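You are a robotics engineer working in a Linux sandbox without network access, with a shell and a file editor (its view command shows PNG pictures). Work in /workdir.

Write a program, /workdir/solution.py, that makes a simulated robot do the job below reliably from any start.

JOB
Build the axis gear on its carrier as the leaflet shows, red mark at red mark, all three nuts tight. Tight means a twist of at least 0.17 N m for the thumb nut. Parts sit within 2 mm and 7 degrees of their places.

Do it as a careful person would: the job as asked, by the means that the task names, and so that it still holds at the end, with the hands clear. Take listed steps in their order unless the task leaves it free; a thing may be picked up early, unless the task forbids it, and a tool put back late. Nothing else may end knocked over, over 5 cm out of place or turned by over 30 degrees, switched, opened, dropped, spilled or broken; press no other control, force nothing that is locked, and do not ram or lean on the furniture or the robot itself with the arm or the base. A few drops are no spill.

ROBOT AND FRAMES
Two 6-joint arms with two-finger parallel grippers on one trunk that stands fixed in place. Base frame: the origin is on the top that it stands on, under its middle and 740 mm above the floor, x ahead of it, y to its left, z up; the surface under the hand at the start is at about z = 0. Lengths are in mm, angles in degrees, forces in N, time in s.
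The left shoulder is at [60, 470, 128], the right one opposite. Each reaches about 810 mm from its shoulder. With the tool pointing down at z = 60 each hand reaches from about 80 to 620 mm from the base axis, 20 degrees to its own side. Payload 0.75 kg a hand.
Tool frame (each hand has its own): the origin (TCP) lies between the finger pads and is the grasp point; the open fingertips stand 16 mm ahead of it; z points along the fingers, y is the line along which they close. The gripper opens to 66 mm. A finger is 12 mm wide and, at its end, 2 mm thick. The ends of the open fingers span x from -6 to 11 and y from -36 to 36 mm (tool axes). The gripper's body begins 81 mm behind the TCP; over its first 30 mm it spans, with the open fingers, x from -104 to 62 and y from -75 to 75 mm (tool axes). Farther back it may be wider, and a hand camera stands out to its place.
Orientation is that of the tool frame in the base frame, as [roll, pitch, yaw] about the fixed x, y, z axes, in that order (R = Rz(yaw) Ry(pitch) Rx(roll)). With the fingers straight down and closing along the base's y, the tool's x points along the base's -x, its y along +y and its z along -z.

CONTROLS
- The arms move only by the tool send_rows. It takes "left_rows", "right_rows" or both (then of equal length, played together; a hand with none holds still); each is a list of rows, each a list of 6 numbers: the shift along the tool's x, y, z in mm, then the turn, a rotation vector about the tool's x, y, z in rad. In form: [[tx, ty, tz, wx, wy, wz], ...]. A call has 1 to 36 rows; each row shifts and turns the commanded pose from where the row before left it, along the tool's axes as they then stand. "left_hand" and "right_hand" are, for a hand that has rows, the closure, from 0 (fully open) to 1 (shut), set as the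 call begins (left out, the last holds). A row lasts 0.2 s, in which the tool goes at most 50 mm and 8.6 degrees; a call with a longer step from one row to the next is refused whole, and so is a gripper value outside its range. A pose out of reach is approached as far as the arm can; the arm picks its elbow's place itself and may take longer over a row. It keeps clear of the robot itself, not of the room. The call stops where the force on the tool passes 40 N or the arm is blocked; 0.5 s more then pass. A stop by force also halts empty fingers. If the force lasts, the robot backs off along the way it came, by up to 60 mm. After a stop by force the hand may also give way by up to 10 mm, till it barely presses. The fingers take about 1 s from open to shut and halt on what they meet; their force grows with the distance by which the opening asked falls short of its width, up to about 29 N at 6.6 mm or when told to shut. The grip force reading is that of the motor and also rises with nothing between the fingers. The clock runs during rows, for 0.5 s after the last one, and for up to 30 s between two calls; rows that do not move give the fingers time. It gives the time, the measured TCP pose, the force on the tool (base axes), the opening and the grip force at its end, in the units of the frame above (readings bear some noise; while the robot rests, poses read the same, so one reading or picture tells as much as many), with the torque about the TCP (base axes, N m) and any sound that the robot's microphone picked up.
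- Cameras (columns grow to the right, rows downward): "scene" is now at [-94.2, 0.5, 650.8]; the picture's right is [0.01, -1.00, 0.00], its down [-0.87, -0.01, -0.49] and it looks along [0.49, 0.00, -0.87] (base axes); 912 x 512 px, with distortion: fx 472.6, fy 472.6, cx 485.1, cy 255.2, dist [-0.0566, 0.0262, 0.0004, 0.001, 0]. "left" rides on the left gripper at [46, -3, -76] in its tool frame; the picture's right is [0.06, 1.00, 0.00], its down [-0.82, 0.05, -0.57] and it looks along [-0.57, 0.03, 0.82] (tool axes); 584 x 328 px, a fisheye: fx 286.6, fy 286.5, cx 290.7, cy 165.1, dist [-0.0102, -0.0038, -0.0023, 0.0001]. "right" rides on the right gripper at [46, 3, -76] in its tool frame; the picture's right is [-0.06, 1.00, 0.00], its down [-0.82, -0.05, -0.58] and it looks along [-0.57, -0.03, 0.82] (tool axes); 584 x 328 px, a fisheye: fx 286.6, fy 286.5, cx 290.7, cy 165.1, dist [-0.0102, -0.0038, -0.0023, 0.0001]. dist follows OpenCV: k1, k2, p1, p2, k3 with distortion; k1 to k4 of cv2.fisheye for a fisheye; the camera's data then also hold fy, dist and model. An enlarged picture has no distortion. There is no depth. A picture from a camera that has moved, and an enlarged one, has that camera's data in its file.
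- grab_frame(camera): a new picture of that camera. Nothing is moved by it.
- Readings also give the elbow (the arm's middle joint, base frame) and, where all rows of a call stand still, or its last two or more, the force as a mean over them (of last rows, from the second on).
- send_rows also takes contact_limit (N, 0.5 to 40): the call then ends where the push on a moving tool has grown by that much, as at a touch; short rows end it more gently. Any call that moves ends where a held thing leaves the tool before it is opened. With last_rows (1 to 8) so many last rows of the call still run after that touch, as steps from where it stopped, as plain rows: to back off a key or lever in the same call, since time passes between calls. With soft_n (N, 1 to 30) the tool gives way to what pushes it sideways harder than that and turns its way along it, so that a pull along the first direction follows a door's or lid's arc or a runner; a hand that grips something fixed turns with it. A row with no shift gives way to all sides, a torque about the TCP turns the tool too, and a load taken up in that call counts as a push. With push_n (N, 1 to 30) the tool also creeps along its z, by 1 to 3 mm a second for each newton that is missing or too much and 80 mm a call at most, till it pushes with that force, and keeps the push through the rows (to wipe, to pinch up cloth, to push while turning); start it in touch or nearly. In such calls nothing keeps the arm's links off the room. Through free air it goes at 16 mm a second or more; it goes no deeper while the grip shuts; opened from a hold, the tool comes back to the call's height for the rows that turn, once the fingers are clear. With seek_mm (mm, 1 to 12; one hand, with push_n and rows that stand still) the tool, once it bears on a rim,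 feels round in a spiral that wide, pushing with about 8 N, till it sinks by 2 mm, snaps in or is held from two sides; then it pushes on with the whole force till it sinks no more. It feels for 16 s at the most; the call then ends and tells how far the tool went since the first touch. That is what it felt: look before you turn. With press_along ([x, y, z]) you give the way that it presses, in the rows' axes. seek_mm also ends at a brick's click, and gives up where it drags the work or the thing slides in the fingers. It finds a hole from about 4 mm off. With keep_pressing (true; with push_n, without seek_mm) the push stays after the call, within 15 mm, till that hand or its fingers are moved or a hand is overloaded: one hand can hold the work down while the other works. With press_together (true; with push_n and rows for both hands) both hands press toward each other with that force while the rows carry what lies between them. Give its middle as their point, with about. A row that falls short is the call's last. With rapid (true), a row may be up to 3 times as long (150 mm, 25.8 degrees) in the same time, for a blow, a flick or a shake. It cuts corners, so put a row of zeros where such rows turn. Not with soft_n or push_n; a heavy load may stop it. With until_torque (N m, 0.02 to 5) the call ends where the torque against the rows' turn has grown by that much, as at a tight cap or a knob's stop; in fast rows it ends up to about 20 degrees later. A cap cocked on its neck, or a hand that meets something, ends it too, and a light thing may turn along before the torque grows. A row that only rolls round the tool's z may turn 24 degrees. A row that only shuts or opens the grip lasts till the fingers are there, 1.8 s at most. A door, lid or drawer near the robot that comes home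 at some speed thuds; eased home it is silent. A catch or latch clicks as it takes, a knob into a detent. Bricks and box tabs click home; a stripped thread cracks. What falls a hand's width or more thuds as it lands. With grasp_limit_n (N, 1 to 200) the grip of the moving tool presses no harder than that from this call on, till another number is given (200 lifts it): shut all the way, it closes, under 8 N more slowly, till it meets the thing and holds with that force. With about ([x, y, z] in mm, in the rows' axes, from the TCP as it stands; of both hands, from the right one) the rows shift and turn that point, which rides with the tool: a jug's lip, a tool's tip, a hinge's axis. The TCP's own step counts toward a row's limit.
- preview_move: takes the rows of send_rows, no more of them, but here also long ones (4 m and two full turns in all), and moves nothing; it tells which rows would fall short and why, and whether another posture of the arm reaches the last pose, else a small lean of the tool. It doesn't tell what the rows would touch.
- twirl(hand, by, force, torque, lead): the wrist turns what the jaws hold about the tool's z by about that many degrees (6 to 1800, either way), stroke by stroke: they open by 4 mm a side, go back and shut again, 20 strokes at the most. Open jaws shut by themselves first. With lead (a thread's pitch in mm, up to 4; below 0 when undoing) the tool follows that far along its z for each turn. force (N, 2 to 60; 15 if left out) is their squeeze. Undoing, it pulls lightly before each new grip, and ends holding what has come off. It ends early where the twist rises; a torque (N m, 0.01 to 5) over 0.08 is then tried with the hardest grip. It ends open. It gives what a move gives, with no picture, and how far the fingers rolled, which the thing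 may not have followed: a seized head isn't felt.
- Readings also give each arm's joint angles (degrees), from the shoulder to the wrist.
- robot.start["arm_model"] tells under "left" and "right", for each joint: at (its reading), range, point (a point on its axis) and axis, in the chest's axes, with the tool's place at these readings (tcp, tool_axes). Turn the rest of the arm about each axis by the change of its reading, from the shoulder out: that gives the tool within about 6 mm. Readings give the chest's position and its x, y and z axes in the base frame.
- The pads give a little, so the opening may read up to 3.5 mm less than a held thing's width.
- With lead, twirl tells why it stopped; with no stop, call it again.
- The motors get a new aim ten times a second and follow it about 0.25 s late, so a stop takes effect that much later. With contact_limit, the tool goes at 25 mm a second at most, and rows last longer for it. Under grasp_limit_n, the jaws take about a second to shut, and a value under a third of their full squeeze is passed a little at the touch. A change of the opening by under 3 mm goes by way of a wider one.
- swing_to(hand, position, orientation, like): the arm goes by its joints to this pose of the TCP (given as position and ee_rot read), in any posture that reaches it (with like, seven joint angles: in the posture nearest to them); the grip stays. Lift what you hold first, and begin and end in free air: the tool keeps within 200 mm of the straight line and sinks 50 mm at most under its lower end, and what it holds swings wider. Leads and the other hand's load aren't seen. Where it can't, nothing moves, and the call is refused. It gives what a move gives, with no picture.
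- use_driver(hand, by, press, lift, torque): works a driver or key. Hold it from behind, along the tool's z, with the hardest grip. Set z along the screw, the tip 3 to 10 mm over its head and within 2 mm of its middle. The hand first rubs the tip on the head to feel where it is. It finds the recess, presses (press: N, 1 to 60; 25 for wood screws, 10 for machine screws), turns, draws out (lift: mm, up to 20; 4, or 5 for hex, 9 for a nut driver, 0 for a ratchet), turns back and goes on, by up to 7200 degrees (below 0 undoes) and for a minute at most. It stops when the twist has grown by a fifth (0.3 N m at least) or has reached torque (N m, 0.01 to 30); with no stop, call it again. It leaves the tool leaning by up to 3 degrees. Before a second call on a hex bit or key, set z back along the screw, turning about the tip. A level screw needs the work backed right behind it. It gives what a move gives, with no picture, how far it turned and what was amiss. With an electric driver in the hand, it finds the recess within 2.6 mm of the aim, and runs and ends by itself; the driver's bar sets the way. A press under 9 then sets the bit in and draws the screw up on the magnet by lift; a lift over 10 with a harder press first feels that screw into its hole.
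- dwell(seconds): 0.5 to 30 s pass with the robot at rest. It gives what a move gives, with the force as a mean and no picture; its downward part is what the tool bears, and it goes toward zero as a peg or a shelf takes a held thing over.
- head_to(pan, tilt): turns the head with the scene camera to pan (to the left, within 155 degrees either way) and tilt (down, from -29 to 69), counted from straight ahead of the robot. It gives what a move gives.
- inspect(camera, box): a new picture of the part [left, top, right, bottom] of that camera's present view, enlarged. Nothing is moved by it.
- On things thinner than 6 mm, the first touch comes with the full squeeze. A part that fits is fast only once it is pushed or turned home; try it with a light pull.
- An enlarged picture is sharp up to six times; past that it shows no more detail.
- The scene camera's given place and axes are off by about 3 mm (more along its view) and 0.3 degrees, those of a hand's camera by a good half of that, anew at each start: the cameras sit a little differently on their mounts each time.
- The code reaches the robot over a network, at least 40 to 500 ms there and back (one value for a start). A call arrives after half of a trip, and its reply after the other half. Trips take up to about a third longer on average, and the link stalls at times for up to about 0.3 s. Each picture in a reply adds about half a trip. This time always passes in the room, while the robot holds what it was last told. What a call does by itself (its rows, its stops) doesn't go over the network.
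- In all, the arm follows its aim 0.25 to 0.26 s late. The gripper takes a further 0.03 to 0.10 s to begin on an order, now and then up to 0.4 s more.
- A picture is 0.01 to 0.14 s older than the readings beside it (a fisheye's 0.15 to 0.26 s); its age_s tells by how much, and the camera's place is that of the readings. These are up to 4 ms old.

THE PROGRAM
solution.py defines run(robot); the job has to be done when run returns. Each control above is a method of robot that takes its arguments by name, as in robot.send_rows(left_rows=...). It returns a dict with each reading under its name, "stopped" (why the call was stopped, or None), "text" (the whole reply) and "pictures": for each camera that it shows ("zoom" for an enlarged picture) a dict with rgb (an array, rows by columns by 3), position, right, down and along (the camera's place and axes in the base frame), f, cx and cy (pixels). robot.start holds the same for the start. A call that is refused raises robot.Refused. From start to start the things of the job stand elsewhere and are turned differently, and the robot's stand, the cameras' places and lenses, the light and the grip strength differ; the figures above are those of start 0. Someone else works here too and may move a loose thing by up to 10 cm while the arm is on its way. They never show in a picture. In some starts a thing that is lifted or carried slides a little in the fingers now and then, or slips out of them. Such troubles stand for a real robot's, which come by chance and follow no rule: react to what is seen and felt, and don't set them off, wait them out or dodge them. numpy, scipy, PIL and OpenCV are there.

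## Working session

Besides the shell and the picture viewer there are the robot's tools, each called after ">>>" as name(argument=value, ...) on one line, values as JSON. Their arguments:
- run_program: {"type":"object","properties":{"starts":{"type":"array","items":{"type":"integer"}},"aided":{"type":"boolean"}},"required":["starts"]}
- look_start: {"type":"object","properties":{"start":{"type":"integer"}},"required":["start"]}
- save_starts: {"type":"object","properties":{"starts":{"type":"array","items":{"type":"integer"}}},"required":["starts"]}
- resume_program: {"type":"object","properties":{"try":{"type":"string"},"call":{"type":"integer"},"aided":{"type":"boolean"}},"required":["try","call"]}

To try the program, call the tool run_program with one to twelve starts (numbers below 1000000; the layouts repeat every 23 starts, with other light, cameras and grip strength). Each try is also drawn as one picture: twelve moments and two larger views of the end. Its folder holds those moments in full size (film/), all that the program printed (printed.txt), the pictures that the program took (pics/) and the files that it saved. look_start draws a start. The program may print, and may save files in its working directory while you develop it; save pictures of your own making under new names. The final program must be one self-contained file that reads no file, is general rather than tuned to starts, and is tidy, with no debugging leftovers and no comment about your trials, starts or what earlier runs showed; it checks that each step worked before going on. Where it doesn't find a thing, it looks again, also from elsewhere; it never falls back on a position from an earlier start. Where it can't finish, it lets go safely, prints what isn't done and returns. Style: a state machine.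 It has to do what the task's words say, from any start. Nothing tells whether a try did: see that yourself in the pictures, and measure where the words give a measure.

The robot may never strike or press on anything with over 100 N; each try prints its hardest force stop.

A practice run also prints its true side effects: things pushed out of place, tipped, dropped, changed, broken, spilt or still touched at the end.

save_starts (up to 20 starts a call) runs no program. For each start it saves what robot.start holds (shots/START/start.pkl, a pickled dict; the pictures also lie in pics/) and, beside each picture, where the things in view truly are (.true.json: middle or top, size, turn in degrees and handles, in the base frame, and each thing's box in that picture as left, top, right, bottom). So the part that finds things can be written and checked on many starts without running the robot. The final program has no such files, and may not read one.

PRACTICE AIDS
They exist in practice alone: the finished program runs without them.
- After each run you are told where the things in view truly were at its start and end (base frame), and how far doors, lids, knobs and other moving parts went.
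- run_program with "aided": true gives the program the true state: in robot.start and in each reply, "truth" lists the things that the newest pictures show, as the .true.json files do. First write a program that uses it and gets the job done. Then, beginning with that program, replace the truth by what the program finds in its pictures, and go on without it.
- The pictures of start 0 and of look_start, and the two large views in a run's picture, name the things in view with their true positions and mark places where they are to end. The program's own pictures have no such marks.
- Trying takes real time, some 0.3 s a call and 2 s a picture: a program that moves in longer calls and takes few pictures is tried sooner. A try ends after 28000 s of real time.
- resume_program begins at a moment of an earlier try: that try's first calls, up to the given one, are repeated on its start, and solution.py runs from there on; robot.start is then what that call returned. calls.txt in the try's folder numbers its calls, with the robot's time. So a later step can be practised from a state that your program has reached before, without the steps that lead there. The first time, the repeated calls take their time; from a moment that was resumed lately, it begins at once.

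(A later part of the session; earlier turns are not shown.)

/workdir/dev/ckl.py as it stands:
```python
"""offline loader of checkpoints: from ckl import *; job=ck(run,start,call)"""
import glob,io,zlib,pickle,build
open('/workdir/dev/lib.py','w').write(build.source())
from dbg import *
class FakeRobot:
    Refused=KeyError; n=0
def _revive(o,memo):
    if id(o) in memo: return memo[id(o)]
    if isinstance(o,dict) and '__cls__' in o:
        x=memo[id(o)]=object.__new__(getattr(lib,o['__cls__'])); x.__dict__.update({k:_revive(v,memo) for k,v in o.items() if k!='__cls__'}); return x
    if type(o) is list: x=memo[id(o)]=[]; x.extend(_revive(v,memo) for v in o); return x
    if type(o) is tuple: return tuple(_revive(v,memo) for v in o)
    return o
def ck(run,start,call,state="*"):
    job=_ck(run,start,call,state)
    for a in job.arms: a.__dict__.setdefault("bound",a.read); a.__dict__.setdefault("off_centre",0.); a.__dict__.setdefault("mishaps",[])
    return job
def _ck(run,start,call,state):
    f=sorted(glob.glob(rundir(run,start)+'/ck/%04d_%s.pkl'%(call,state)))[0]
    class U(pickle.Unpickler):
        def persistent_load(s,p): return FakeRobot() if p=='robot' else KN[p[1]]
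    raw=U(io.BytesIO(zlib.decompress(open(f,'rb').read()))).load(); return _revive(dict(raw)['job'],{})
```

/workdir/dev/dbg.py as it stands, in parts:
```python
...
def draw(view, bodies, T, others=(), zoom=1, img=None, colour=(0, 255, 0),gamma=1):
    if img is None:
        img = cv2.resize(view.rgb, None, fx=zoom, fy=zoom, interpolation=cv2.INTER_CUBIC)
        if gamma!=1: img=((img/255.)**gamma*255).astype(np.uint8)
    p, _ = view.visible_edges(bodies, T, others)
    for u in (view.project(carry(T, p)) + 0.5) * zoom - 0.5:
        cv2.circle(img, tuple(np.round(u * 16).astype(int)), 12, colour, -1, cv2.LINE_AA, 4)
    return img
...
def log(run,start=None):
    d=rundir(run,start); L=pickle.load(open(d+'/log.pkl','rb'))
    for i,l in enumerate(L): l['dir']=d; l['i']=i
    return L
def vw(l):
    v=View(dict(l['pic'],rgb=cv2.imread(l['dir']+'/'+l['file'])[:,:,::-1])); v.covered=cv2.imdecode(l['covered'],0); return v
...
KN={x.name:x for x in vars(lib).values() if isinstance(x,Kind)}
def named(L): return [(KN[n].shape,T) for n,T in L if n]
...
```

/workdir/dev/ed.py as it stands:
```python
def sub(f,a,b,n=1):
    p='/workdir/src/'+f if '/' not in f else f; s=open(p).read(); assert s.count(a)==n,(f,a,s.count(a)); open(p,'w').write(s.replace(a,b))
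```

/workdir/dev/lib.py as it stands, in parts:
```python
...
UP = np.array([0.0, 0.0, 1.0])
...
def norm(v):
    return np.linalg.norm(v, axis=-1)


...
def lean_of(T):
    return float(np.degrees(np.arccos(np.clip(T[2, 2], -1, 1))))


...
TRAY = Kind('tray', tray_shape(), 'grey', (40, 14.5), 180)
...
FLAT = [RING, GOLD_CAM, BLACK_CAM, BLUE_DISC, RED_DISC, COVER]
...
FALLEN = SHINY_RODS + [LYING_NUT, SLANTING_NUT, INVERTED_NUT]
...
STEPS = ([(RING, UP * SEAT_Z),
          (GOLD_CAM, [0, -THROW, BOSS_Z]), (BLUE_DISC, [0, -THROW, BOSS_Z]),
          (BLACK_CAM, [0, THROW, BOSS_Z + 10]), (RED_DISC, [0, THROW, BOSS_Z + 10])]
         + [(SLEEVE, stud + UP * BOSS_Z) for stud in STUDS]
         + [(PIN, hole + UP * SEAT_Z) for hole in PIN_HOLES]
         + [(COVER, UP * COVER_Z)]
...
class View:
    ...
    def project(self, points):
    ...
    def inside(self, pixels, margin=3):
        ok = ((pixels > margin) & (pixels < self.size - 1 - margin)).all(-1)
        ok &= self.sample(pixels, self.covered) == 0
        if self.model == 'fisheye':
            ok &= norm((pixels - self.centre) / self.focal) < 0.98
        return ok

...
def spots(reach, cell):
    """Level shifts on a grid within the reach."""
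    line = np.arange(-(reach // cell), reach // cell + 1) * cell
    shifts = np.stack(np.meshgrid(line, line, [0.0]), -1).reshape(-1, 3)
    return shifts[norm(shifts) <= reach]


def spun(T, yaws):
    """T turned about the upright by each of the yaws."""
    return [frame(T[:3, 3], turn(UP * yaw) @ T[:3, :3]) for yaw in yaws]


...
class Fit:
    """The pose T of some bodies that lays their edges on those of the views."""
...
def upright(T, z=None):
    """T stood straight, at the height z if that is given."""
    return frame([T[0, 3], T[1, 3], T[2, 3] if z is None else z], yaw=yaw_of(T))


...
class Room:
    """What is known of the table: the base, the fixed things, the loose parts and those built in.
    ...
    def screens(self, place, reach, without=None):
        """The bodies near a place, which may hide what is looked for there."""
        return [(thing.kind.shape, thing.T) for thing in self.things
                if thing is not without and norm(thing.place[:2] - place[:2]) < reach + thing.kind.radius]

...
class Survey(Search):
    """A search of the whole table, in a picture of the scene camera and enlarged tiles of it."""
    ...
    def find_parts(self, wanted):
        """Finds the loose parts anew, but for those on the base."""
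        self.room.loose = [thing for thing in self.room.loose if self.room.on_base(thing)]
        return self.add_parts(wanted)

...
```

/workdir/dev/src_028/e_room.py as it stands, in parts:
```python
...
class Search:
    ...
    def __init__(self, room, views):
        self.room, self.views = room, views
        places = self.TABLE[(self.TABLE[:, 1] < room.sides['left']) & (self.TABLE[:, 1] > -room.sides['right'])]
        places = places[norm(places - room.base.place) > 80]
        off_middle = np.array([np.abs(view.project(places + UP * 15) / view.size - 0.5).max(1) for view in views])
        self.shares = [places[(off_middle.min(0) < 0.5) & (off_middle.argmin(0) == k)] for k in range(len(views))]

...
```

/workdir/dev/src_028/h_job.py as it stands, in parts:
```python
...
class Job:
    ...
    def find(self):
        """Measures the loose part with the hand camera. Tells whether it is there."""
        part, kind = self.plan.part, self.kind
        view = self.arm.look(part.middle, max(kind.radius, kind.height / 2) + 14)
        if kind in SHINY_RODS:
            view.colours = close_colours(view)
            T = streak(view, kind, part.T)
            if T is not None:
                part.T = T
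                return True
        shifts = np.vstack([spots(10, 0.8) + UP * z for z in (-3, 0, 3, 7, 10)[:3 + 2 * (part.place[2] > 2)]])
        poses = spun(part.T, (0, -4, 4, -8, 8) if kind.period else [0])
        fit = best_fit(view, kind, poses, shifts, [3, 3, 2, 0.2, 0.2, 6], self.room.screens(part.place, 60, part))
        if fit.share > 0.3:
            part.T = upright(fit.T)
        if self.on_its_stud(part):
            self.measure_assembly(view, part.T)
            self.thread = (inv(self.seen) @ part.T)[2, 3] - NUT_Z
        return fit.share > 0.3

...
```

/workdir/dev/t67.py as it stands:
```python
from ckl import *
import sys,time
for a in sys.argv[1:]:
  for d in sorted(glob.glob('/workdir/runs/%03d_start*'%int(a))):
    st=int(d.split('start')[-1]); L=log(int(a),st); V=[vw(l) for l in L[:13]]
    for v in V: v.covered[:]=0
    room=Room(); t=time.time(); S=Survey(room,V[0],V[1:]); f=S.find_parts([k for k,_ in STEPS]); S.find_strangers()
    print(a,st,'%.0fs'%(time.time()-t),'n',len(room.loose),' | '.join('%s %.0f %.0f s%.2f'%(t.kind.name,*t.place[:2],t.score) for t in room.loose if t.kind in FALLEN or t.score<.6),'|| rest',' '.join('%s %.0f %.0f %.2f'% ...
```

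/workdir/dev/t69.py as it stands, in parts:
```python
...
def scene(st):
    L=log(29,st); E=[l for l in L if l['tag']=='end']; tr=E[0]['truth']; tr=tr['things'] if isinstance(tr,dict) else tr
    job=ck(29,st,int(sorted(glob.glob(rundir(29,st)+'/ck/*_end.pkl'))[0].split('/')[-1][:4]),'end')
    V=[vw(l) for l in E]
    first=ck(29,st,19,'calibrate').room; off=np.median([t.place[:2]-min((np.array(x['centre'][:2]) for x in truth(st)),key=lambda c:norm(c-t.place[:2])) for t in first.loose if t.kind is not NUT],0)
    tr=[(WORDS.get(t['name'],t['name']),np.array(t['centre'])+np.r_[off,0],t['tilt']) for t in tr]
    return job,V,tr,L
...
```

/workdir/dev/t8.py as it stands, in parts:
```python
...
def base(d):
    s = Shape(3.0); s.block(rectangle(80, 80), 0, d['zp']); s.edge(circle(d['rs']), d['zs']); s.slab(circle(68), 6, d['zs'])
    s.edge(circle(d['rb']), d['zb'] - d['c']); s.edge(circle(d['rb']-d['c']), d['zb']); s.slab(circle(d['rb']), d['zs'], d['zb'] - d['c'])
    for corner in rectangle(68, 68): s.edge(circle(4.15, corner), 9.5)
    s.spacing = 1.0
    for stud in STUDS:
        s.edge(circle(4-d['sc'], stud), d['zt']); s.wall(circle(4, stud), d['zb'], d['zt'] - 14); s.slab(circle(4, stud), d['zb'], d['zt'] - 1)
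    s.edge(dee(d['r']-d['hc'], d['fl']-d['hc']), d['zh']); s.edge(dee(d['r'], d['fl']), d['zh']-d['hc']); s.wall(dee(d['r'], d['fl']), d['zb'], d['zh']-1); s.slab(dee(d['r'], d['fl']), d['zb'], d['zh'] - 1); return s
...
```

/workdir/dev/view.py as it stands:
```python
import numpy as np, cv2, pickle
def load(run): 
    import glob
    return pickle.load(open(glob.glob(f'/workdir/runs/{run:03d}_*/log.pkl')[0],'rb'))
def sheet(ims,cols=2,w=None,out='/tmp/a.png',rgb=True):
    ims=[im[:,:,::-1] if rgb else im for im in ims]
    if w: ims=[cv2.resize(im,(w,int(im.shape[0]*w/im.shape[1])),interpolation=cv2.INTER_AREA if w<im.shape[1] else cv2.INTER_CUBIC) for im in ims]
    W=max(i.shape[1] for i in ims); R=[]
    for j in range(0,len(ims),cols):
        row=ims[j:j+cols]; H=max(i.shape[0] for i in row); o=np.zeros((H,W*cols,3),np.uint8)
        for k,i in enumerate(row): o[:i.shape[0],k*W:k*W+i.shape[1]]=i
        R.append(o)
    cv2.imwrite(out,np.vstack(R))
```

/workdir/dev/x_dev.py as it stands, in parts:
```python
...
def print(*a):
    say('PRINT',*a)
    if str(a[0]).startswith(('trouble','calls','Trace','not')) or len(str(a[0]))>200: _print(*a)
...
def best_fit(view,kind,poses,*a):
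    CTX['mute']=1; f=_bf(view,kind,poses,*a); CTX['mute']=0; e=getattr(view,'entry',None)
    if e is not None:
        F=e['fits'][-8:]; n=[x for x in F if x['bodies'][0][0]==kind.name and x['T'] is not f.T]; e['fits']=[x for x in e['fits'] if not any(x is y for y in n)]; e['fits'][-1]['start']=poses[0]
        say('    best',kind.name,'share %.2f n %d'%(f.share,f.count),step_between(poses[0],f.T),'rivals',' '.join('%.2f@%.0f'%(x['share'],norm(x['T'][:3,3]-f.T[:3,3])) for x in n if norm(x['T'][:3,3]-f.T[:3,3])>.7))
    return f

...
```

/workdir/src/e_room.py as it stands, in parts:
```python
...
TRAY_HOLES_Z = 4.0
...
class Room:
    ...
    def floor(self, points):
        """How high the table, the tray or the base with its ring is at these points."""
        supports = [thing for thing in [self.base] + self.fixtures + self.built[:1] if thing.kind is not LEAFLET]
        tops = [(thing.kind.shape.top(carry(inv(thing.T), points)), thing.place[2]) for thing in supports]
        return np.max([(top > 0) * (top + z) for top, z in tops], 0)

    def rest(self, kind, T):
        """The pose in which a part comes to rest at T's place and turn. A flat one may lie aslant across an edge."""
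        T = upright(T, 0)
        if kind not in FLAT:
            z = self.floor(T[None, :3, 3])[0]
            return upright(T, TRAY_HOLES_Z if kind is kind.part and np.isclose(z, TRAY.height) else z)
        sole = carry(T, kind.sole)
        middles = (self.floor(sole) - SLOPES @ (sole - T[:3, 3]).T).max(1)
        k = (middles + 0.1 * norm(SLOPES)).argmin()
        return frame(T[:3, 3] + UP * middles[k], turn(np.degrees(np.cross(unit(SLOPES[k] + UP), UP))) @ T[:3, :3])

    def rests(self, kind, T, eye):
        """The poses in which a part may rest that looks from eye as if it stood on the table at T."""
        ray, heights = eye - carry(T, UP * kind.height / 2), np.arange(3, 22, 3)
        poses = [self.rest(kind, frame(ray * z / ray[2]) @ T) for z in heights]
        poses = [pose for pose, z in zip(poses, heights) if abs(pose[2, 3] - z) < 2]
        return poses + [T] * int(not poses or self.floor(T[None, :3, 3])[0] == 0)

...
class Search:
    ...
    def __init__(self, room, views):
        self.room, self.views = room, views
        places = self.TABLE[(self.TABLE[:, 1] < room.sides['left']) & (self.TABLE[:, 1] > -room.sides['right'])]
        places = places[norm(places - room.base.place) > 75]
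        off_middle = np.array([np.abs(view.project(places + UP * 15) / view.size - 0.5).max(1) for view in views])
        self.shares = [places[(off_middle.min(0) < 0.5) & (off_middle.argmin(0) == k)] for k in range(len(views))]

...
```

```bash
cd /workdir/dev; cat dbg.py | head -60; cat x_dev.py; cat > t70.py <<'E'
from t69 import *
for st in map(int,sys.argv[1:]):
    job,V,tr,L=scene(st); room=job.room; old=list(room.loose)
    S=Survey(room,V[0],V[1:13]); f=S.find_parts([k for k,_ in job.steps])
    for l in L:
        if not l['tag'].startswith('hand'): continue
        v=vw(l); name=l['tag'][5:].replace('_',' ')
        ts=[t for t in room.loose if t.kind in FLAT and t.kind.name==name]
        for part in ts:
            kind=part.kind
            if not v.inside(v.project(part.middle)): continue
            tl=[t for n,c,t in tr if n==name]
            for T0 in [part.T]+[upright(part.T,0)]*(lean_of(part.T)>1):
                shifts = np.vstack([spots(10, 0.8) + UP * z for z in (-3, 0, 3, 7, 10)[:3 + 2 * (T0[2,3] > 2)]])
                poses = spun(T0, (0, -4, 4, -8, 8) if kind.period else [0]); sc=room.screens(part.place, 60, part)
                fit = best_fit(v, kind, poses, shifts, [3, 3, 2, 0.2, 0.2, 6], sc)
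                free = Fit([v], kind.body, fit.T, [4, 4, 4, 8, 8, 6], sc, (3, 1.5, 0.7, 0.3, 0.2))
                print(st,name,'true tilt',tl,'start lean %.0f'%lean_of(T0),'fit %.2f'%fit.share,(fit.T[:3,3]-part.place).round(1),'free %.2f lean %.1f'%(free.share,lean_of(free.T)),(free.T[:3,3]-part.place).round(1),flush=True)
E
(python t70.py 0 1 > /tmp/o1 2>&1 &  sleep 3; python t70.py 2 3 4 > /tmp/o2 2>&1; wait); cat /tmp/o1 /tmp/o2
```

```text
import pickle,glob,json,numpy as np,cv2
from view import sheet,load
import lib; from lib import *
np.set_printoptions(suppress=True,linewidth=200,precision=2)
def draw(view, bodies, T, others=(), zoom=1, img=None, colour=(0, 255, 0),gamma=1):
    if img is None:
        img = cv2.resize(view.rgb, None, fx=zoom, fy=zoom, interpolation=cv2.INTER_CUBIC)
        if gamma!=1: img=((img/255.)**gamma*255).astype(np.uint8)
    p, _ = view.visible_edges(bodies, T, others)
    for u in (view.project(carry(T, p)) + 0.5) * zoom - 0.5:
        cv2.circle(img, tuple(np.round(u * 16).astype(int)), 12, colour, -1, cv2.LINE_AA, 4)
    return img
def truth(k): return json.load(open(f'/workdir/shots/{k%23}/pics/000_scene.true.json'))['things']
def rundir(run,start=None): return sorted(glob.glob(f'/workdir/runs/{run:03d}_start{"*" if start is None else start}'))[0]
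def log(run,start=None):
    d=rundir(run,start); L=pickle.load(open(d+'/log.pkl','rb'))
    for i,l in enumerate(L): l['dir']=d; l['i']=i
    return L
def vw(l):
    v=View(dict(l['pic'],rgb=cv2.imread(l['dir']+'/'+l['file'])[:,:,::-1])); v.covered=cv2.imdecode(l['covered'],0); return v
def shade(v,img=None):
    img=(v.rgb if img is None else img).copy(); m=cv2.resize(v.covered,img.shape[1::-1])
    cv2.drawContours(img,cv2.findContours(m,cv2.RETR_LIST,cv2.CHAIN_APPROX_SIMPLE)[0],-1,(255,0,255),1); return img
def scatter(x,y,c,title,yr=None,w=330,h=280):
    im=np.full((h,w,3),255,np.uint8); x=np.array(x,float); y=np.array(y,float); x0,x1=x.min(),x.max()+1e-9; y0,y1=yr or (y.min(),y.max())
    P=lambda a,b:(int(35+(a-x0)/(x1-x0)*(w-45)),int(h-20-(b-y0)/(y1-y0)*(h-40)))
    for g in np.linspace(y0,y1,11): cv2.line(im,P(x0,g),P(x1,g),(215,)*3); cv2.putText(im,'%.1f'%g,(0,P(0,g)[1]+4),0,.38,(0,0,0))
    for a,b,k in zip(x,y,c): cv2.circle(im,P(a,b),2,k,-1)
    cv2.putText(im,'%s  x %.2f..%.2f'%(title,x0,x1),(35,12),0,.42,(0,0,0)); return im
KN={x.name:x for x in vars(lib).values() if isinstance(x,Kind)}
def named(L): return [(KN[n].shape,T) for n,T in L if n]
def show(run,start,ids,cols=3,w=500,fits=True,gamma=1):
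    L=log(run,start); ims=[]
    for i in ids:
        v=vw(L[i]); img=shade(v); img=((img/255.)**gamma*255).astype(np.uint8)
        for f,c in zip(L[i]['fits'][-3:] if fits else [],[(0,255,0),(255,255,0),(0,255,255)]): img=draw(v,named(f['bodies']),f['T'],named(f['others']),img=img,colour=c)
        cv2.putText(img,'%d %s'%(i,L[i]['tag']),(5,20),0,.7,(255,255,255),2); ims.append(img)
    sheet(ims,cols,w)
def show2(items,cols=3,w=560,gamma=.8,last=2,start=False):
    ims=[]
    for run,st,ids in items:
        L=log(run,st)
        for i in ids:
            v=vw(L[i]); img=shade(v); img=((img/255.)**gamma*255).astype(np.uint8)
            for f in L[i]['fits'][-last:] if last else []:
                base=f['bodies'][0][0]=='base'; img=draw(v,named(f['bodies']),f['T'],named(f['others']),img=img,colour=(0,255,255) if base else (0,255,0))
                if start and not base: img=draw(v,named(f['bodies']),f['start'],named(f['others']),img=img,colour=(255,0,0))
            cv2.putText(img,'%d/%d %s'%(st,i,L[i]['tag']),(5,20),0,.7,(255,255,255),2); ims.append(img)
    sheet(ims,cols,w)
# ---- dev harness: logs, checkpoints
import pickle,time,os,sys,json,traceback,zlib,io
np.set_printoptions(suppress=True,linewidth=200,precision=2)
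LOG=[]; OUT=open('trace.txt','w'); CTX={}
_print=print
def print(*a):
    say('PRINT',*a)
    if str(a[0]).startswith(('trouble','calls','Trace','not')) or len(str(a[0]))>200: _print(*a)
def say(*a): _print('[%d %.0f]'%(CTX['robot'].n,CTX['robot'].t),*a,file=OUT,flush=True)
class Spy:
    def __init__(s,r,n): s.r=r; s.n=n; s.start=r.start; s.Refused=r.Refused; s.t=0
    def __getattr__(s,k):
        def f(**a):
            s.n+=1; rep=getattr(s.r,k)(**a); s.t=rep.get('t',s.t) or s.t
            odd=[x for x in a if x in('push_n','seek_mm','contact_limit')]
            if k not in('dwell','send_rows','inspect','grab_frame','swing_to','head_to') or rep['stopped'] or odd or any(w in rep['text'] for w in('ound','short','reach')): say('  TEXT',k,rep['stopped'],'|',brief(rep['text']))
            return rep
        return f
def brief(t): return ' / '.join(l for l in t.splitlines() if not l.startswith(('t:','left_','right_','chest','head pan')))[:600]
def keep(tag,view,**k):
    os.makedirs('v',exist_ok=True); name='v/%04d_%s.jpg'%(len(LOG),tag.replace(' ','_')); cv2.imwrite(name,view.rgb[:,:,::-1],[cv2.IMWRITE_JPEG_QUALITY,97,cv2.IMWRITE_JPEG_SAMPLING_FACTOR,cv2.IMWRITE_JPEG_SAMPLING_FACTOR_444])
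    view.entry=dict(tag=tag,file=name,call=CTX['robot'].n,fits=[],covered=cv2.imencode('.png',view.covered)[1],pic=dict(f=view.focal[0],fy=view.focal[1],cx=view.centre[0],cy=view.centre[1],model=view.model,dist=view.dist,position=view.T[:3,3],right=view.T[:3,0],down=view.T[:3,1],along=view.T[:3,2]),**k)
    LOG.append(view.entry)
KINDS={k.name:k for k in list(globals().values()) if isinstance(k,Kind)}; SHN={id(k.shape):n for n,k in KINDS.items()}
def wrapm(cls,name,after):
    old=getattr(cls,name)
    def new(self,*a,**k):
        r=old(self,*a,**k); after(self,r,*a,**k); return r
    new.__name__=name; setattr(cls,name,new)
def _look(self,v,*a,**k): keep(CTX.get('state','')+'_'+CTX.get('kind',''),v,tool=self.pose,q=self.q,width=self.width,side=self.side); say('  look',len(LOG)-1)
wrapm(Arm,'look',_look)
def _fit(self,r,views,bodies,start,spread,others=(),*a,**k):
    e=getattr(views[0],'entry',None)
    if e is not None:
        e['fits'].append(dict(bodies=[(SHN.get(id(s)),T) for s,T in bodies],others=[(SHN.get(id(s)),T) for s,T in others],start=start,T=self.T,share=self.share,spread=spread))
        if not CTX.get('mute'): say('    fit',SHN.get(id(bodies[0][0])),'share %.2f n %d'%(self.share,self.count),step_between(start,self.T))
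wrapm(Fit,'__init__',_fit)
def _miss(self,r,p): say('  miss',r,'dq',self.q-self.aim,'F',np.array(self.reply[self.side+'_contact_force']))
wrapm(Arm,'miss',_miss)
wrapm(Arm,'grip',lambda self,r,o,**k:say('  grip',o,'->',self.width,self.reply[self.side+'_grip_force']))
class P(pickle.Pickler):
    def persistent_id(s,o): return 'robot' if isinstance(o,Spy) else ('kind',o.name) if isinstance(o,Kind) else None
    def reducer_override(s,o):
        if type(o).__name__ in CLASSES and not isinstance(o,type): return (dict,([('__cls__',type(o).__name__)],),None,None,iter(o.__dict__.items()))
        return NotImplemented
def _fs(self,T): say('  SEAT',self.kind.name,step_between(self.plan.goal,T[0]) if T else None)
wrapm(Job,'find_at_seat',_fs)
def _sv(self,r,room,whole,tiles):
    for v in [whole]+tiles: keep('survey',v)
wrapm(Survey,'__init__',_sv)
wrapm(Survey,'find_parts',lambda self,r,w:say('  FOUND',' | '.join('%s %.0f %.0f %.0f s%.2f'%(t.kind.name,*t.place,t.score) for t in self.room.loose),'|| rest',' '.join('%s %.2f'%(t.kind.name,t.score) for t in sorted(r,key=lambda t:-t.score) if not any(map(t.clashes,self.room.loose)))[:150]))
CLASSES=('Job','Arm','Room','Thing','Plan','Grip')
def revive(o,memo):
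    if id(o) in memo: return memo[id(o)]
    if isinstance(o,dict) and '__cls__' in o:
        x=memo[id(o)]=object.__new__(globals()[o['__cls__']]); x.__dict__.update({k:revive(v,memo) for k,v in o.items() if k!='__cls__'}); return x
    if type(o) is list: x=memo[id(o)]=[]; x.extend(revive(v,memo) for v in o); return x
    if type(o) is tuple: return tuple(revive(v,memo) for v in o)
    return o
def load_job(path,spy):
    class U(pickle.Unpickler):
        def persistent_load(s,p): return spy if p=='robot' else KINDS[p[1]]
    raw=U(io.BytesIO(zlib.decompress(open(path,'rb').read()))).load(); d=dict(raw); d['job']=revive(raw['job'],{}); return d
def checkpoint(job,name):
    os.makedirs('ck',exist_ok=True)
    for a in job.arms:
        a.reply={k:v for k,v in a.reply.items() if k!='pictures'}; a.lens=dict(a.lens,rgb=np.zeros_like(a.lens['rgb']))
    b=io.BytesIO(); P(b).dump(dict(job=job,state=name,n=job.robot.n)); open('ck/%04d_%s.pkl'%(job.robot.n,name),'wb').write(zlib.compress(b.getvalue(),1))
def enter(job,name):
    CTX['state']=name; CTX['kind']=job.steps[0][0].name if job.steps else ''
    p=job.plan
    say('==',name,CTX['kind'],*( (p.arm.side,'lean',p.grip.lean,'cost %.1f'%p.cost,'relay %s'%p.rest.place if p.rest else '',p.part.kind.name,p.part.place) if name=='approach' else ()))
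    checkpoint(job,name); pickle.dump(LOG,open('log.pkl','wb'))
    if CTX.get('stop') and CTX['stop'](job,name): raise SystemExit
def instrument(names):
    for n in names:
        def mk(n,old):
            def new(self,*a): enter(self,n); return old(self,*a)
            new.__name__=n; return new
        setattr(Job,n,mk(n,getattr(Job,n)))
import inspect as _i
instrument(STATES)
def run(robot):
    spy=CTX['robot']=Spy(robot,0); CTX['stop']=globals().get('STOP'); t0=time.time()
    try:
        if RESUME:
            d=load_job(RESUME,spy); job=d['job']; spy.n=d['n']; state=getattr(job,globals().get('AT') or d['state'])
            for k,v in Job.__dict__.get('DEFAULTS',{}).items(): job.__dict__.setdefault(k,v)
            if 'PATCH' in globals(): PATCH(job)
        else:
            job=Job(spy); state=job.begin
            if 'PATCH0' in globals(): PATCH0(job)
        job.run(state)
    except SystemExit: pass
    except Exception: say(traceback.format_exc()); print(traceback.format_exc()[-400:])
    pickle.dump(LOG,open('log.pkl','wb')); print('calls',spy.n,'real %.0f s'%(time.time()-t0),'left',len(job.steps))

_bf=best_fit
def best_fit(view,kind,poses,*a):
    CTX['mute']=1; f=_bf(view,kind,poses,*a); CTX['mute']=0; e=getattr(view,'entry',None)
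    if e is not None:
        F=e['fits'][-8:]; n=[x for x in F if x['bodies'][0][0]==kind.name and x['T'] is not f.T]; e['fits']=[x for x in e['fits'] if not any(x is y for y in n)]; e['fits'][-1]['start']=poses[0]
        say('    best',kind.name,'share %.2f n %d'%(f.share,f.count),step_between(poses[0],f.T),'rivals',' '.join('%.2f@%.0f'%(x['share'],norm(x['T'][:3,3]-f.T[:3,3])) for x in n if norm(x['T'][:3,3]-f.T[:3,3])>.7))
    return f

_follow=Arm.follow
def follow(arm,path,*a,**k):
    ok=_follow(arm,path,*a,**k)
    if CTX.get('state') in('tighten','screw'): say('   ','turn' if arm.closure==1 else 'back','pos',arm.pose[:3,3],'d',arm.pose[:3,3]-arm.pose_at(path[-1])[:3,3],'q6 %.1f/%.1f'%(arm.q[5],path[-1][5]),'w',arm.width,'Fz',arm.push,'Tz',arm.reply[arm.side+'_torque'][2])
    return ok
Arm.follow=follow
wrapm(Job,'over_the_stud',lambda self,r:say('  STUD',r,(inv(self.seen)@self.arm.pose@self.held)[:3,3]-self.steps[0][1]))
_rel=Job.release
def release(self):
    if self.kind is NUT: say('TWISTS',np.array(self.twists))
    return _rel(self)
Job.release=release
0 ring true tilt [0] start lean 0 fit 0.63 [ 2.3 -0.4 -0.5] free 0.63 lean 0.1 [ 2.3 -0.4 -0.5]
0 blue disc true tilt [8] start lean 8 fit 0.77 [ 0.6  0.8 -0.4] free 0.78 lean 7.8 [ 0.6  0.8 -0.3]
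0 blue disc true tilt [8] start lean 0 fit 0.26 [-0.4 -0.3 -3.7] free 0.78 lean 7.7 [ 0.6  0.8 -0.3]
0 gold cam true tilt [19] start lean 0 fit 0.31 [ 0.8 -1.4 -0.4] free 0.56 lean 15.1 [-0.9 -1.   2.9]
0 cover true tilt [0] start lean 0 fit 0.60 [-0.1  0.5 -1.1] free 0.63 lean 0.7 [-0.   0.6 -1.3]
1 blue disc true tilt [6] start lean 6 fit 0.83 [-0.8 -0.2  0.1] free 0.84 lean 6.0 [-0.9 -0.2  0.1]
1 blue disc true tilt [6] start lean 0 fit 0.30 [-0.3  0.2 -2.7] free 0.84 lean 5.9 [-0.9 -0.2  0.1]
1 red disc true tilt [5] start lean 5 fit 0.74 [ 0.3  0.1 -0.1] free 0.74 lean 4.7 [ 0.3  0.  -0. ]
1 red disc true tilt [5] start lean 0 fit 0.26 [ 0.8  5.4 -9.5] free 0.74 lean 4.6 [ 0.3  0.1 -0.1]
1 cover true tilt [23] start lean 22 fit 0.59 [ 0.  -0.8 -0.8] free 0.59 lean 22.4 [ 0.1 -0.7 -0.9]
1 cover true tilt [23] start lean 0 fit 0.26 [  1.2  -2.3 -11.7] free 0.27 lean 2.3 [  1.3  -2.1 -11.9]
2 blue disc true tilt [4] start lean 5 fit 0.77 [-0.2  0.2 -0.3] free 0.77 lean 4.7 [-0.2  0.2 -0.4]
2 blue disc true tilt [4] start lean 0 fit 0.28 [-0.   5.2 -8.3] free 0.77 lean 4.6 [-0.2  0.3 -0.5]
2 red disc true tilt [6] start lean 6 fit 0.62 [1.2 0.2 1.1] free 0.62 lean 6.2 [1.2 0.2 1. ]
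2 red disc true tilt [6] start lean 0 fit 0.28 [ 0.2 -0.4 -1.3] free 0.62 lean 6.2 [1.2 0.2 1. ]
2 cover true tilt [20] start lean 20 fit 0.56 [-1.4 -0.7  0.9] free 0.57 lean 20.5 [-1.4 -0.6  0.9]
2 cover true tilt [20] start lean 0 fit 0.27 [ -1.9   1.4 -12.4] free 0.37 lean 8.7 [ -0.7   2.2 -12.4]
3 ring true tilt [8] start lean 8 fit 0.55 [ 0.2  0.2 -1. ] free 0.55 lean 7.4 [ 0.2  0.1 -0.9]
3 ring true tilt [8] start lean 0 fit 0.22 [ -2.9   1.  -12. ] free 0.21 lean 4.9 [ -2.7   2.3 -10.7]
3 black cam true tilt [0] start lean 0 fit 0.66 [-0.   0.3 -0.1] free 0.68 lean 1.1 [ 0.1  0.1 -0.4]
3 blue disc true tilt [6] start lean 6 fit 0.81 [ 0.1  0.4 -0.2] free 0.82 lean 6.0 [ 0.   0.4 -0.1]
3 blue disc true tilt [6] start lean 0 fit 0.30 [-0.4  1.1 -1.7] free 0.82 lean 6.0 [ 0.   0.4 -0.1]
4 cover true tilt [18] start lean 18 fit 0.57 [ 1.7 -0.1  0.3] free 0.61 lean 18.0 [ 1.7 -0.2  0.4]
4 cover true tilt [18] start lean 0 fit 0.29 [ 1.  -2.8 -5.6] free 0.31 lean 3.5 [ 1.4 -2.7 -6.1]
```

```bash
cd /workdir/dev; python - <<'E'
from ed import sub
sub('h_job.py','''        fit = best_fit(view, kind, poses, shifts, [3, 3, 2, 0.2, 0.2, 6], self.room.screens(part.place, 60, part))
        if fit.share > 0.3:
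            part.T = upright(fit.T)
''','''        screens = self.room.screens(part.place, 60, part)
        fit = best_fit(view, kind, poses, shifts, [3, 3, 2, 0.2, 0.2, 6], screens)
        if kind in FLAT:
            aslant = Fit([view], kind.body, fit.T, [4, 4, 4, 8, 8, 6], screens, (3, 1.5, 0.7, 0.3, 0.2))
            fit = aslant if aslant.share > fit.share + 0.08 else fit
        if fit.share > 0.3:
            part.T = fit.T if lean_of(fit.T) > 3 else upright(fit.T)
''')
E
cat > t71.py <<'E'
from ckl import *
import sys
for run in (27,28):
  for d in sorted(glob.glob('/workdir/runs/%03d_start*'%run)):
    st=int(d.split('start')[-1]); out=[]
    for l in log(run,st):
        if not l['tag'].startswith('approach') or not l['fits']: continue
        f=l['fits'][-1]; kind=KN[f['bodies'][0][0]]
        if kind not in FLAT: continue
        v=vw(l); sc=named(f['others'])
        free=Fit([v],kind.body,f['T'],[4,4,4,8,8,6],sc,(3,1.5,.7,.3,.2))
        out.append('%s %.2f/%.2f/%.1f%s'%(kind.name[:6],f['share'],free.share,lean_of(free.T),'!!' if free.share>f['share']+.08 else ''))
    print(run,st,' '.join(out),flush=True)
E
(python t71.py > /tmp/o1 2>&1 &  sleep 3; python t67.py 27 > /tmp/o2 2>&1; wait); cat /tmp/o1 /tmp/o2
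```

```text
27 160 ring 0.58/0.57/0.2 gold c 0.77/0.64/0.1 blue d 0.71/0.70/0.1 black  0.78/0.76/0.2 black  0.75/0.65/5.6 red di 0.59/0.63/0.7 cover 0.61/0.60/0.2
27 162 ring 0.64/0.64/0.5 gold c 0.67/0.57/1.3 blue d 0.65/0.69/0.7 black  0.66/0.66/0.4 red di 0.67/0.68/0.3 cover 0.47/0.52/1.6
27 164 ring 0.65/0.64/0.2 gold c 0.60/0.60/1.7 blue d 0.64/0.66/0.6 black  0.75/0.78/0.2 black  0.66/0.70/0.8 red di 0.70/0.70/0.2 cover 0.53/0.56/0.4
27 166 ring 0.65/0.65/0.1 ring 0.53/0.54/0.5 gold c 0.68/0.66/0.3 blue d 0.71/0.71/0.2 black  0.83/0.82/0.5 red di 0.65/0.67/0.4 cover 0.63/0.49/0.6
27 168 ring 0.53/0.52/0.9 ring 0.51/0.52/0.2 gold c 0.71/0.70/0.5 blue d 0.62/0.65/0.7 black  0.60/0.64/1.3 red di 0.60/0.60/0.1
27 170 ring 0.52/0.55/1.3 gold c 0.01/0.01/0.7 gold c 0.65/0.65/0.1 blue d 0.67/0.68/0.5 black  0.66/0.68/0.5 red di 0.58/0.59/0.5 cover 0.59/0.55/0.5
27 172 ring 0.63/0.64/0.3 ring 0.54/0.54/0.6 gold c 0.68/0.64/0.8 blue d 0.63/0.66/0.8 black  0.81/0.76/1.8 red di 0.64/0.67/0.5 cover 0.49/0.49/0.6
27 174 ring 0.53/0.58/0.8 gold c 0.61/0.64/1.1 gold c 0.60/0.62/0.4 blue d 0.13/0.13/1.5 blue d 0.67/0.67/0.1 black  0.63/0.63/0.3 red di 0.56/0.56/0.2 cover 0.48/0.55/1.1
28 160 ring 0.57/0.57/0.4 gold c 0.78/0.65/0.2 blue d 0.71/0.70/0.1 black  0.76/0.76/0.1 black  0.76/0.77/1.5 red di 0.58/0.63/0.7 cover 0.61/0.60/0.1
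28 168 ring 0.10/0.11/3.1 ring 0.49/0.48/0.5 gold c 0.66/0.68/0.6 blue d 0.63/0.66/0.7 black  0.62/0.66/1.0 red di 0.60/0.60/0.1 cover 0.56/0.57/1.0
28 176 ring 0.08/0.08/0.6 ring 0.56/0.58/0.8 gold c 0.62/0.62/2.7 blue d 0.63/0.65/0.6 black  0.84/0.84/0.2 red di 0.61/0.65/0.6 red di 0.63/0.63/0.2 cover 0.50/0.50/0.2
28 177 ring 0.53/0.54/0.7 gold c 0.64/0.58/1.3 blue d 0.68/0.72/0.8 black  0.75/0.78/1.5 red di 0.61/0.65/0.6 cover 0.52/0.52/0.4
28 178 ring 0.61/0.62/0.4 ring 0.60/0.60/0.5 gold c 0.69/0.69/0.4 blue d 0.69/0.71/0.6 blue d 0.01/0.02/1.8
28 179 ring 0.68/0.69/0.5 gold c 0.68/0.60/1.3 blue d 0.65/0.66/0.4 black  0.77/0.71/0.5 red di 0.72/0.72/0.3 cover 0.51/0.45/0.7
28 180 ring 0.50/0.51/1.2 gold c 0.71/0.60/0.6 blue d 0.75/0.75/0.0 blue d 0.73/0.73/0.0 black  0.80/0.80/0.1 red di 0.63/0.64/0.2 cover 0.02/0.03/2.1 cover 0.49/0.48/0.2
28 181 ring 0.60/0.61/0.4 gold c 0.68/0.68/0.2 blue d 0.71/0.71/0.2 black  0.01/0.02/1.1 black  0.69/0.68/2.2 black  0.63/0.66/1.1 red di 0.66/0.69/0.4 cover 0.61/0.55/1.3
27 160 25s n 19  || rest 
27 162 26s n 19  || rest 
27 164 26s n 19  || rest 
27 166 26s n 19  || rest lying pin 20 381 0.53
27 168 25s n 19  || rest pin 238 0 0.55 pin 238 0 0.54 pin 245 1 0.54 pin 253 1 0.54 pin 229 0 0.49 pin 258 1 0.47
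27 170 22s n 19  || rest 
27 172 21s n 19  || rest 
27 174 26s n 19  || rest pin 303 -10 0.46 pin 292 -10 0.45 lying thumb nut 422 519 0.43 lying thumb nut 419 575 0.42
```

```bash
cd /workdir/dev; cat > t72.py <<'E'
from ckl import *
import sys,time
ims=[]
for run,st in ((27,168),(27,174)):
    L=log(run,st); V=[vw(l) for l in L[:13]]
    for v in V: v.covered[:]=0
    room=Room(); S=Survey(room,V[0],V[1:]); f=S.find_parts([k for k,_ in STEPS])
    print(room.base.place,[ (t.kind.name,t.place) for t in room.fixtures])
    rest=[t for t in sorted(f,key=lambda t:-t.score) if not any(map(t.clashes,room.loose))]
    for t in rest: print(t.kind.name,t.place,t.score)
    t=rest[0]; v=min(V[1:],key=lambda v:norm(v.project(t.place)-v.size/2)); img=v.rgb.copy()
    for t in rest: img=draw(v,t.kind.body,t.T,img=img)
    ims+=[v.rgb,img]
sheet(ims,2,800)
E
python t72.py
```

```text
[254.2   74.38   0.  ] [('tray', array([ 233.38, -160.12,    0.  ])), ('leaflet', array([482.7 ,  50.86,  10.11]))]
pin [237.9    0.47   6.  ] 0.5454154541201411
pin [237.76   0.47   6.  ] 0.5438154297999273
pin [244.8    0.57   6.  ] 0.5400463881660686
pin [252.52   0.59   6.  ] 0.5368305942939507
pin [228.81   0.48   6.  ] 0.4856891414195331
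pin [258.2    0.56   6.  ] 0.4732915118898169
[308.19 -84.16   0.  ] [('tray', array([ 287.44, -319.03,    0.  ])), ('leaflet', array([554.56, -77.47,   9.45]))]
pin [303.21 -10.02   6.  ] 0.4579555016927889
pin [292.46  -9.92   6.  ] 0.4548428066184842
lying thumb nut [422.31 519.2    0.  ] 0.4275174800051554
lying thumb nut [418.99 575.02   0.  ] 0.4162463493684226
```

View /tmp/a.png

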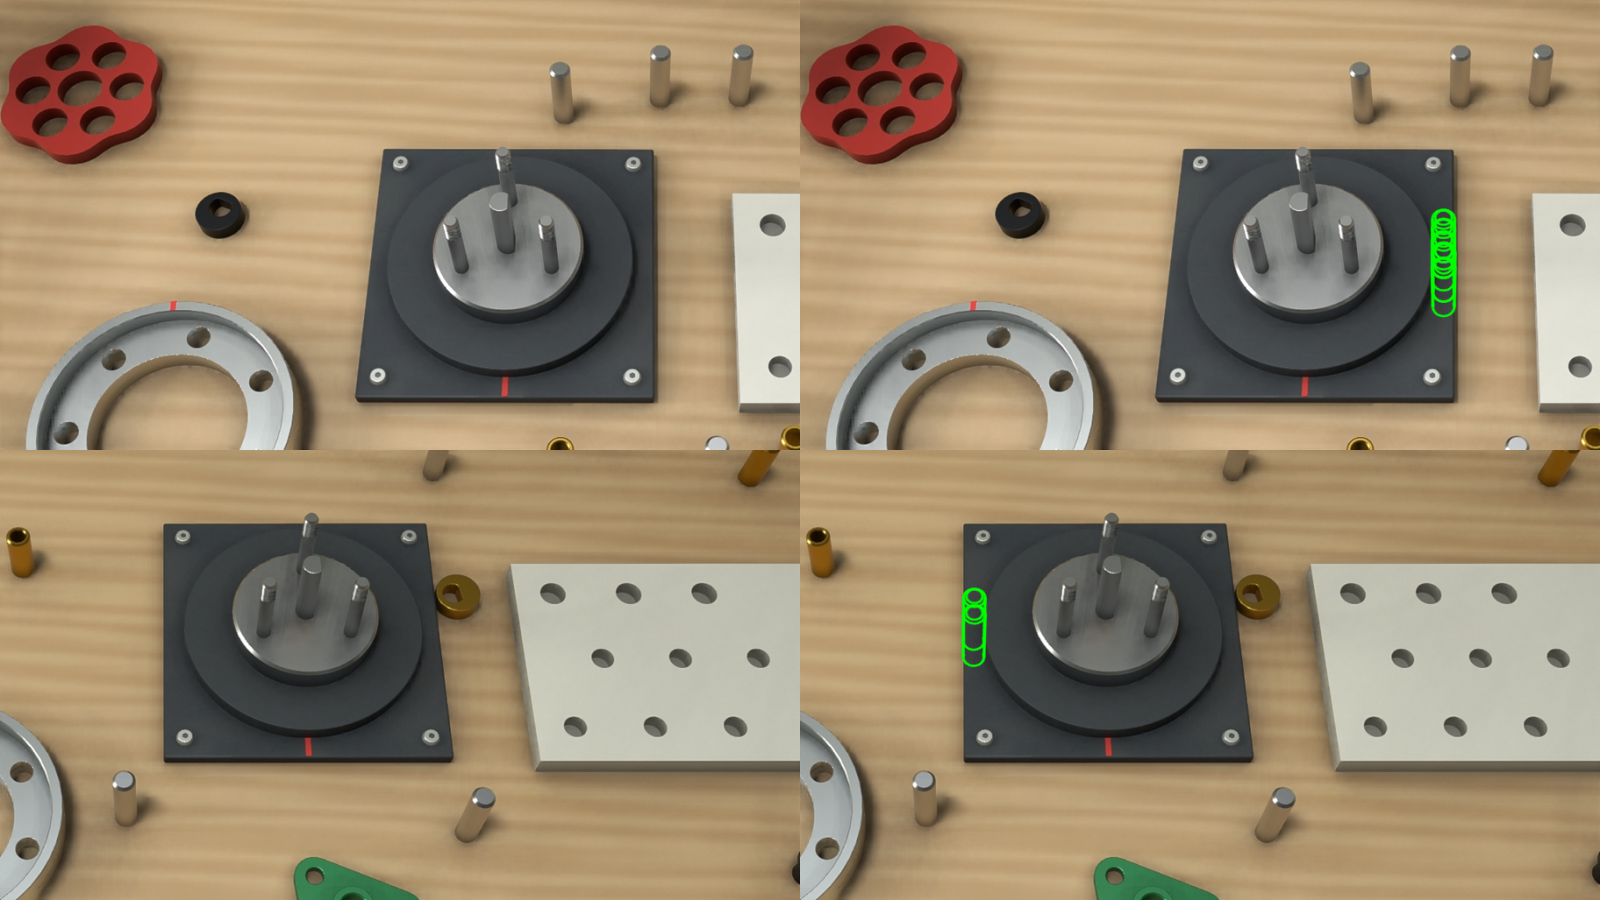

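```bash
cd /workdir/dev; python - <<'E'
from ed import sub
sub('e_room.py','norm(places - room.base.place) > 75]','norm(places - room.base.place) > 80]')
sub('e_room.py','''            return upright(T, TRAY_HOLES_Z if kind is kind.part and np.isclose(z, TRAY.height) else z)''','''            return upright(T, z if kind in FALLEN else TRAY_HOLES_Z * np.isclose(z, TRAY.height))''')
E
cat t66.py; (python t66.py > /tmp/o1 2>&1 &  sleep 3; python t67.py 27 28 > /tmp/o2 2>&1; wait); cat /tmp/o1 /tmp/o2
```

```text
from ckl import *
import sys,time
def rep(room,found): print('  ',' | '.join('%s %.0f %.0f s%.2f'%(t.kind.name,*t.place[:2],t.score) for t in room.loose if t.kind in FALLEN or t.kind is NUT or t.score<.6),'n',len(room.loose),'|| rest',' '.join('%s %.0f %.0f %.2f'%(t.kind.name,*t.place[:2],t.score) for t in sorted(found,key=lambda t:-t.score) if not any(map(t.clashes,room.loose)))[:200])
for st in map(int,sys.argv[1:]):
    L=log(27,st); ids=[l['i'] for l in L if l['tag']=='survey'][::13]
    cks=sorted(glob.glob(rundir(27,st)+'/ck/*_survey.pkl'))
    for i,c in zip(ids,cks):
        job=ck(27,st,int(c.split('/')[-1][:4]),'survey'); room=job.room
        V=[vw(l) for l in L[i:i+13]]
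        for v in V:
            v.covered[:]=0
            if room.camera_error is not None: v.T=room.camera_error@v.T
        t=time.time(); S=Survey(room,V[0],V[1:]); f=S.find_parts([k for k,_ in job.steps]); S.find_strangers(); print(st,i,'want',len(job.steps),'%.0fs'%(time.time()-t)); rep(room,f)
    sheet([shade(V[0]),shade(V[2]),shade(V[3]),shade(V[1])],2,800)
27 160 24s n 19  || rest 
27 162 24s n 19  || rest 
27 164 22s n 19  || rest 
27 166 22s n 19  || rest lying pin 20 381 0.53
27 168 24s n 19  || rest pin 231 0 0.48
27 170 22s n 19  || rest 
27 172 22s n 19  || rest 
27 174 28s n 19  || rest lying thumb nut 422 519 0.43 lying thumb nut 419 575 0.42
28 160 27s n 19  || rest lying thumb nut 417 573 0.42
28 168 27s n 19  || rest pin 231 0 0.47
28 176 25s n 19  || rest 
28 177 28s n 19 pin 512 81 s0.59 | pin 294 -304 s0.52 || rest 
28 178 26s n 19  || rest 
28 179 26s n 19  || rest pin 290 -2 0.51
28 180 26s n 19  || rest lying pin 590 -64 0.48
28 181 25s n 19 pin 350 -328 s0.59 || rest lying pin 153 -471 0.53
```

```bash
cd /workdir/dev; python - <<'E'
from ed import sub
sub('e_room.py','''        return poses + [T] * int(not poses or self.floor(T[None, :3, 3])[0] == 0)''','''        return poses if self.floor(T[None, :3, 3]).any() else poses + [T]''')
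E
for s in 177 181; do grep -m1 FOUND ../runs/028_start$s/trace.txt | cut -c1-900; done; cat t68.py; python sm.py 28
```

```text
[19 9]   FOUND blue disc 300 422 0 s0.94 | red disc 437 368 0 s0.92 | cover 341 168 0 s0.86 | gold cam 262 241 0 s0.85 | black cam 162 28 0 s0.84 | thumb nut 236 -392 0 s0.81 | thumb nut 484 -367 0 s0.80 | sleeve 483 -217 0 s0.80 | sleeve 183 -210 0 s0.80 | thumb nut 164 -343 0 s0.79 | sleeve 271 158 0 s0.77 | ring 141 256 0 s0.75 | pin 437 -66 0 s0.69 | pin 416 -224 0 s0.67 | pin 504 -23 0 s0.65 | pin 180 -94 0 s0.63 | pin 172 -55 0 s0.62 | pin 512 81 0 s0.59 | pin 294 -304 4 s0.52 || rest 
[19 8]   FOUND blue disc 439 184 0 s0.94 | red disc 321 384 0 s0.93 | cover 138 -77 0 s0.87 | gold cam 111 101 0 s0.86 | black cam 580 304 0 s0.85 | sleeve 140 -336 0 s0.85 | ring 258 206 0 s0.84 | sleeve 395 -283 0 s0.82 | thumb nut 496 -239 0 s0.79 | thumb nut 289 -417 0 s0.79 | thumb nut 191 -428 0 s0.78 | sleeve 191 49 0 s0.76 | pin 411 -113 0 s0.75 | pin 454 -16 0 s0.73 | pin 397 -143 0 s0.72 | pin 101 -150 0 s0.71 | pin 502 -166 0 s0.69 | pin 174 93 0 s0.64 | pin 350 -328 0 s0.59 || rest 
from ckl import *
import re,sys,os
for d in sorted(sum([glob.glob('/workdir/runs/%03d_start*'%int(a)) for a in sys.argv[1:]],[])):
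    if not os.path.exists(d+'/trace.txt'): continue
    run,st=int(d.split('/')[-1][:3]),int(d.split('start')[-1]); L=open(d+'/trace.txt').read().splitlines()
    for i,l in enumerate(L):
        if 'PRINT trouble' in l and ('left the tool' in l or 'not seen in the hand' in l):
            call=int(l[1:].split()[0])
            try:
                job=_j=ck(run,st,call,'recover'); p=job.plan; before=[t for t in job.room.loose if t is not p.part]
                nx=[x for x in L[i:] if '== calibrate' in x]; j2=ck(run,st,int(nx[0][1:].split()[0]),'calibrate')
            except Exception as e: print(run,st,'?',str(e)[:40]); continue
            new=[t for t in j2.room.loose if not any(t.kind is o.kind and norm(t.place-o.place)<6 for o in before)]
            row=re.search(r'row (\d+)',l); u=unit((p.goal[:3,3]-p.part.place)*[1,1,0])
            print(run,st,p.part.kind.name,'relay' if p.rest else '','row',row and row[1],'whole %.0f'%norm((p.goal[:3,3]-p.part.place)[:2]),'->',' | '.join('%s along %.0f aside %.0f base %.0f'%(t.kind.name,(t.place-p.part.place)@u,np.cross(u,t.place-p.part.place)[2],norm((t.place-job.room.base.place)[:2])) for t in new))
-- 160 layout 22 [544 1037] PRINT calls 544 real 1493 s left 0 | twists ['[0.3  0.27]', '[0.33 0.36]', '[0.29 0.22]'] relays 1
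-- 168 layout 7 [569 1152] PRINT calls 569 real 1693 s left 0 | twists ['[0.15 0.19]', '[0.23 0.17]', '[0.16 0.18 0.17 0.16]'] relays 2
     [50 85] PRINT trouble: the ring is not where it was <  approach ring left lean 0 cost 8.1  rin
-- 176 layout 15 [626 1116] PRINT calls 626 real 1598 s left 0 | twists ['[0.19 0.24]', '[0.13 0.23]', '[0.13 0.18 0.22]'] relays 3
     [53 74] PRINT trouble: the ring is not where it was <  approach ring left lean 0 cost 8.7  rin
     [149 240] PRINT trouble: the left arm fell short: stopped in row 15 (left hand): the held thing left the tool; the commanded pose is now the measured  <  bring red disc
     [193 309] PRINT trouble: the right arm fell short: stopped in row 10 (right hand): the held thing left the tool; the commanded pose is now the measure <  bring sleeve
-- 177 layout 16 [582 1092] PRINT calls 582 real 1570 s left 0 | twists ['[0.13 0.19 0.14 0.19]', '[0.16 0.17 0.22]', '[0.19 0.13 0.15 0.19]'] relays 3
     [351 606] PRINT trouble: the thumb nut is not where it was <  approach thumb nut right lean 0 cost 8.
-- 178 layout 17 [302 418] PRINT calls 302 real 835 s left 17 | twists [] relays 7
     [71 100] PRINT trouble: the ring sits badly <  check ring
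     [113 169] PRINT trouble: the left arm fell short: stopped in row 9 (left hand): the held thing left the tool; the commanded pose is now the measured o <  bring blue disc
     [134 197] PRINT trouble: the blue disc is not where it was <  approach blue disc left lean 0 cost 5.8
     [151 221] PRINT trouble: the left arm fell short: out of reach <  approach blue disc left lean -20 cost 1
     [170 247] PRINT trouble: the left arm fell short: out of reach <  approach blue disc left lean -20 cost 2
     [189 275] PRINT trouble: the left arm fell short: out of reach <  approach blue disc left lean -20 cost 5
     [208 304] PRINT trouble: the left arm fell short: out of reach <  approach blue disc left lean -30 cost 7
     [227 333] PRINT trouble: the left arm fell short: out of reach <  approach blue disc left lean -30 cost 8
     [246 359] PRINT trouble: the left arm fell short: out of reach <  approach blue disc left lean -20 cost 1
     [265 386] PRINT trouble: the left arm fell short: out of reach <  approach blue disc left lean -30 cost 1
     [284 413] PRINT trouble: the left arm fell short: out of reach <  approach blue disc left lean -30 cost 1
-- 179 layout 18 [565 1172] PRINT calls 565 real 1600 s left 0 | twists ['[0.26 0.24]', '[0.23 0.29]', '[0.34 0.3 ]'] relays 3
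-- 180 layout 19 [696 1226] PRINT calls 696 real 1710 s left 0 | twists ['[0.35 0.31]', '[0.23 0.24]', '[0.24 0.29]'] relays 5
     [89 147] PRINT trouble: the left arm fell short: stopped in row 12 (left hand): the held thing left the tool; the commanded pose is now the measured o <  bring blue disc
     [288 476] PRINT trouble: the right arm fell short: stopped in row 9 (right hand): the held thing left the tool; the commanded pose is now the measured <  bring pin
     [362 604] PRINT trouble: the pin is not where it was <  approach pin left lean 0 cost 1.5  pin 
     [414 695] PRINT trouble: the cover is not where it was <  approach cover right lean 20 cost 5.6  
-- 181 layout 20 [614 1141] PRINT calls 614 real 1614 s left 0 | twists ['[0.33 0.32]', '[0.21 0.29]', '[0.35 0.25]'] relays 4
     [106 168] PRINT trouble: the black cam is not where it was <  approach black cam left lean -10 cost 6
```

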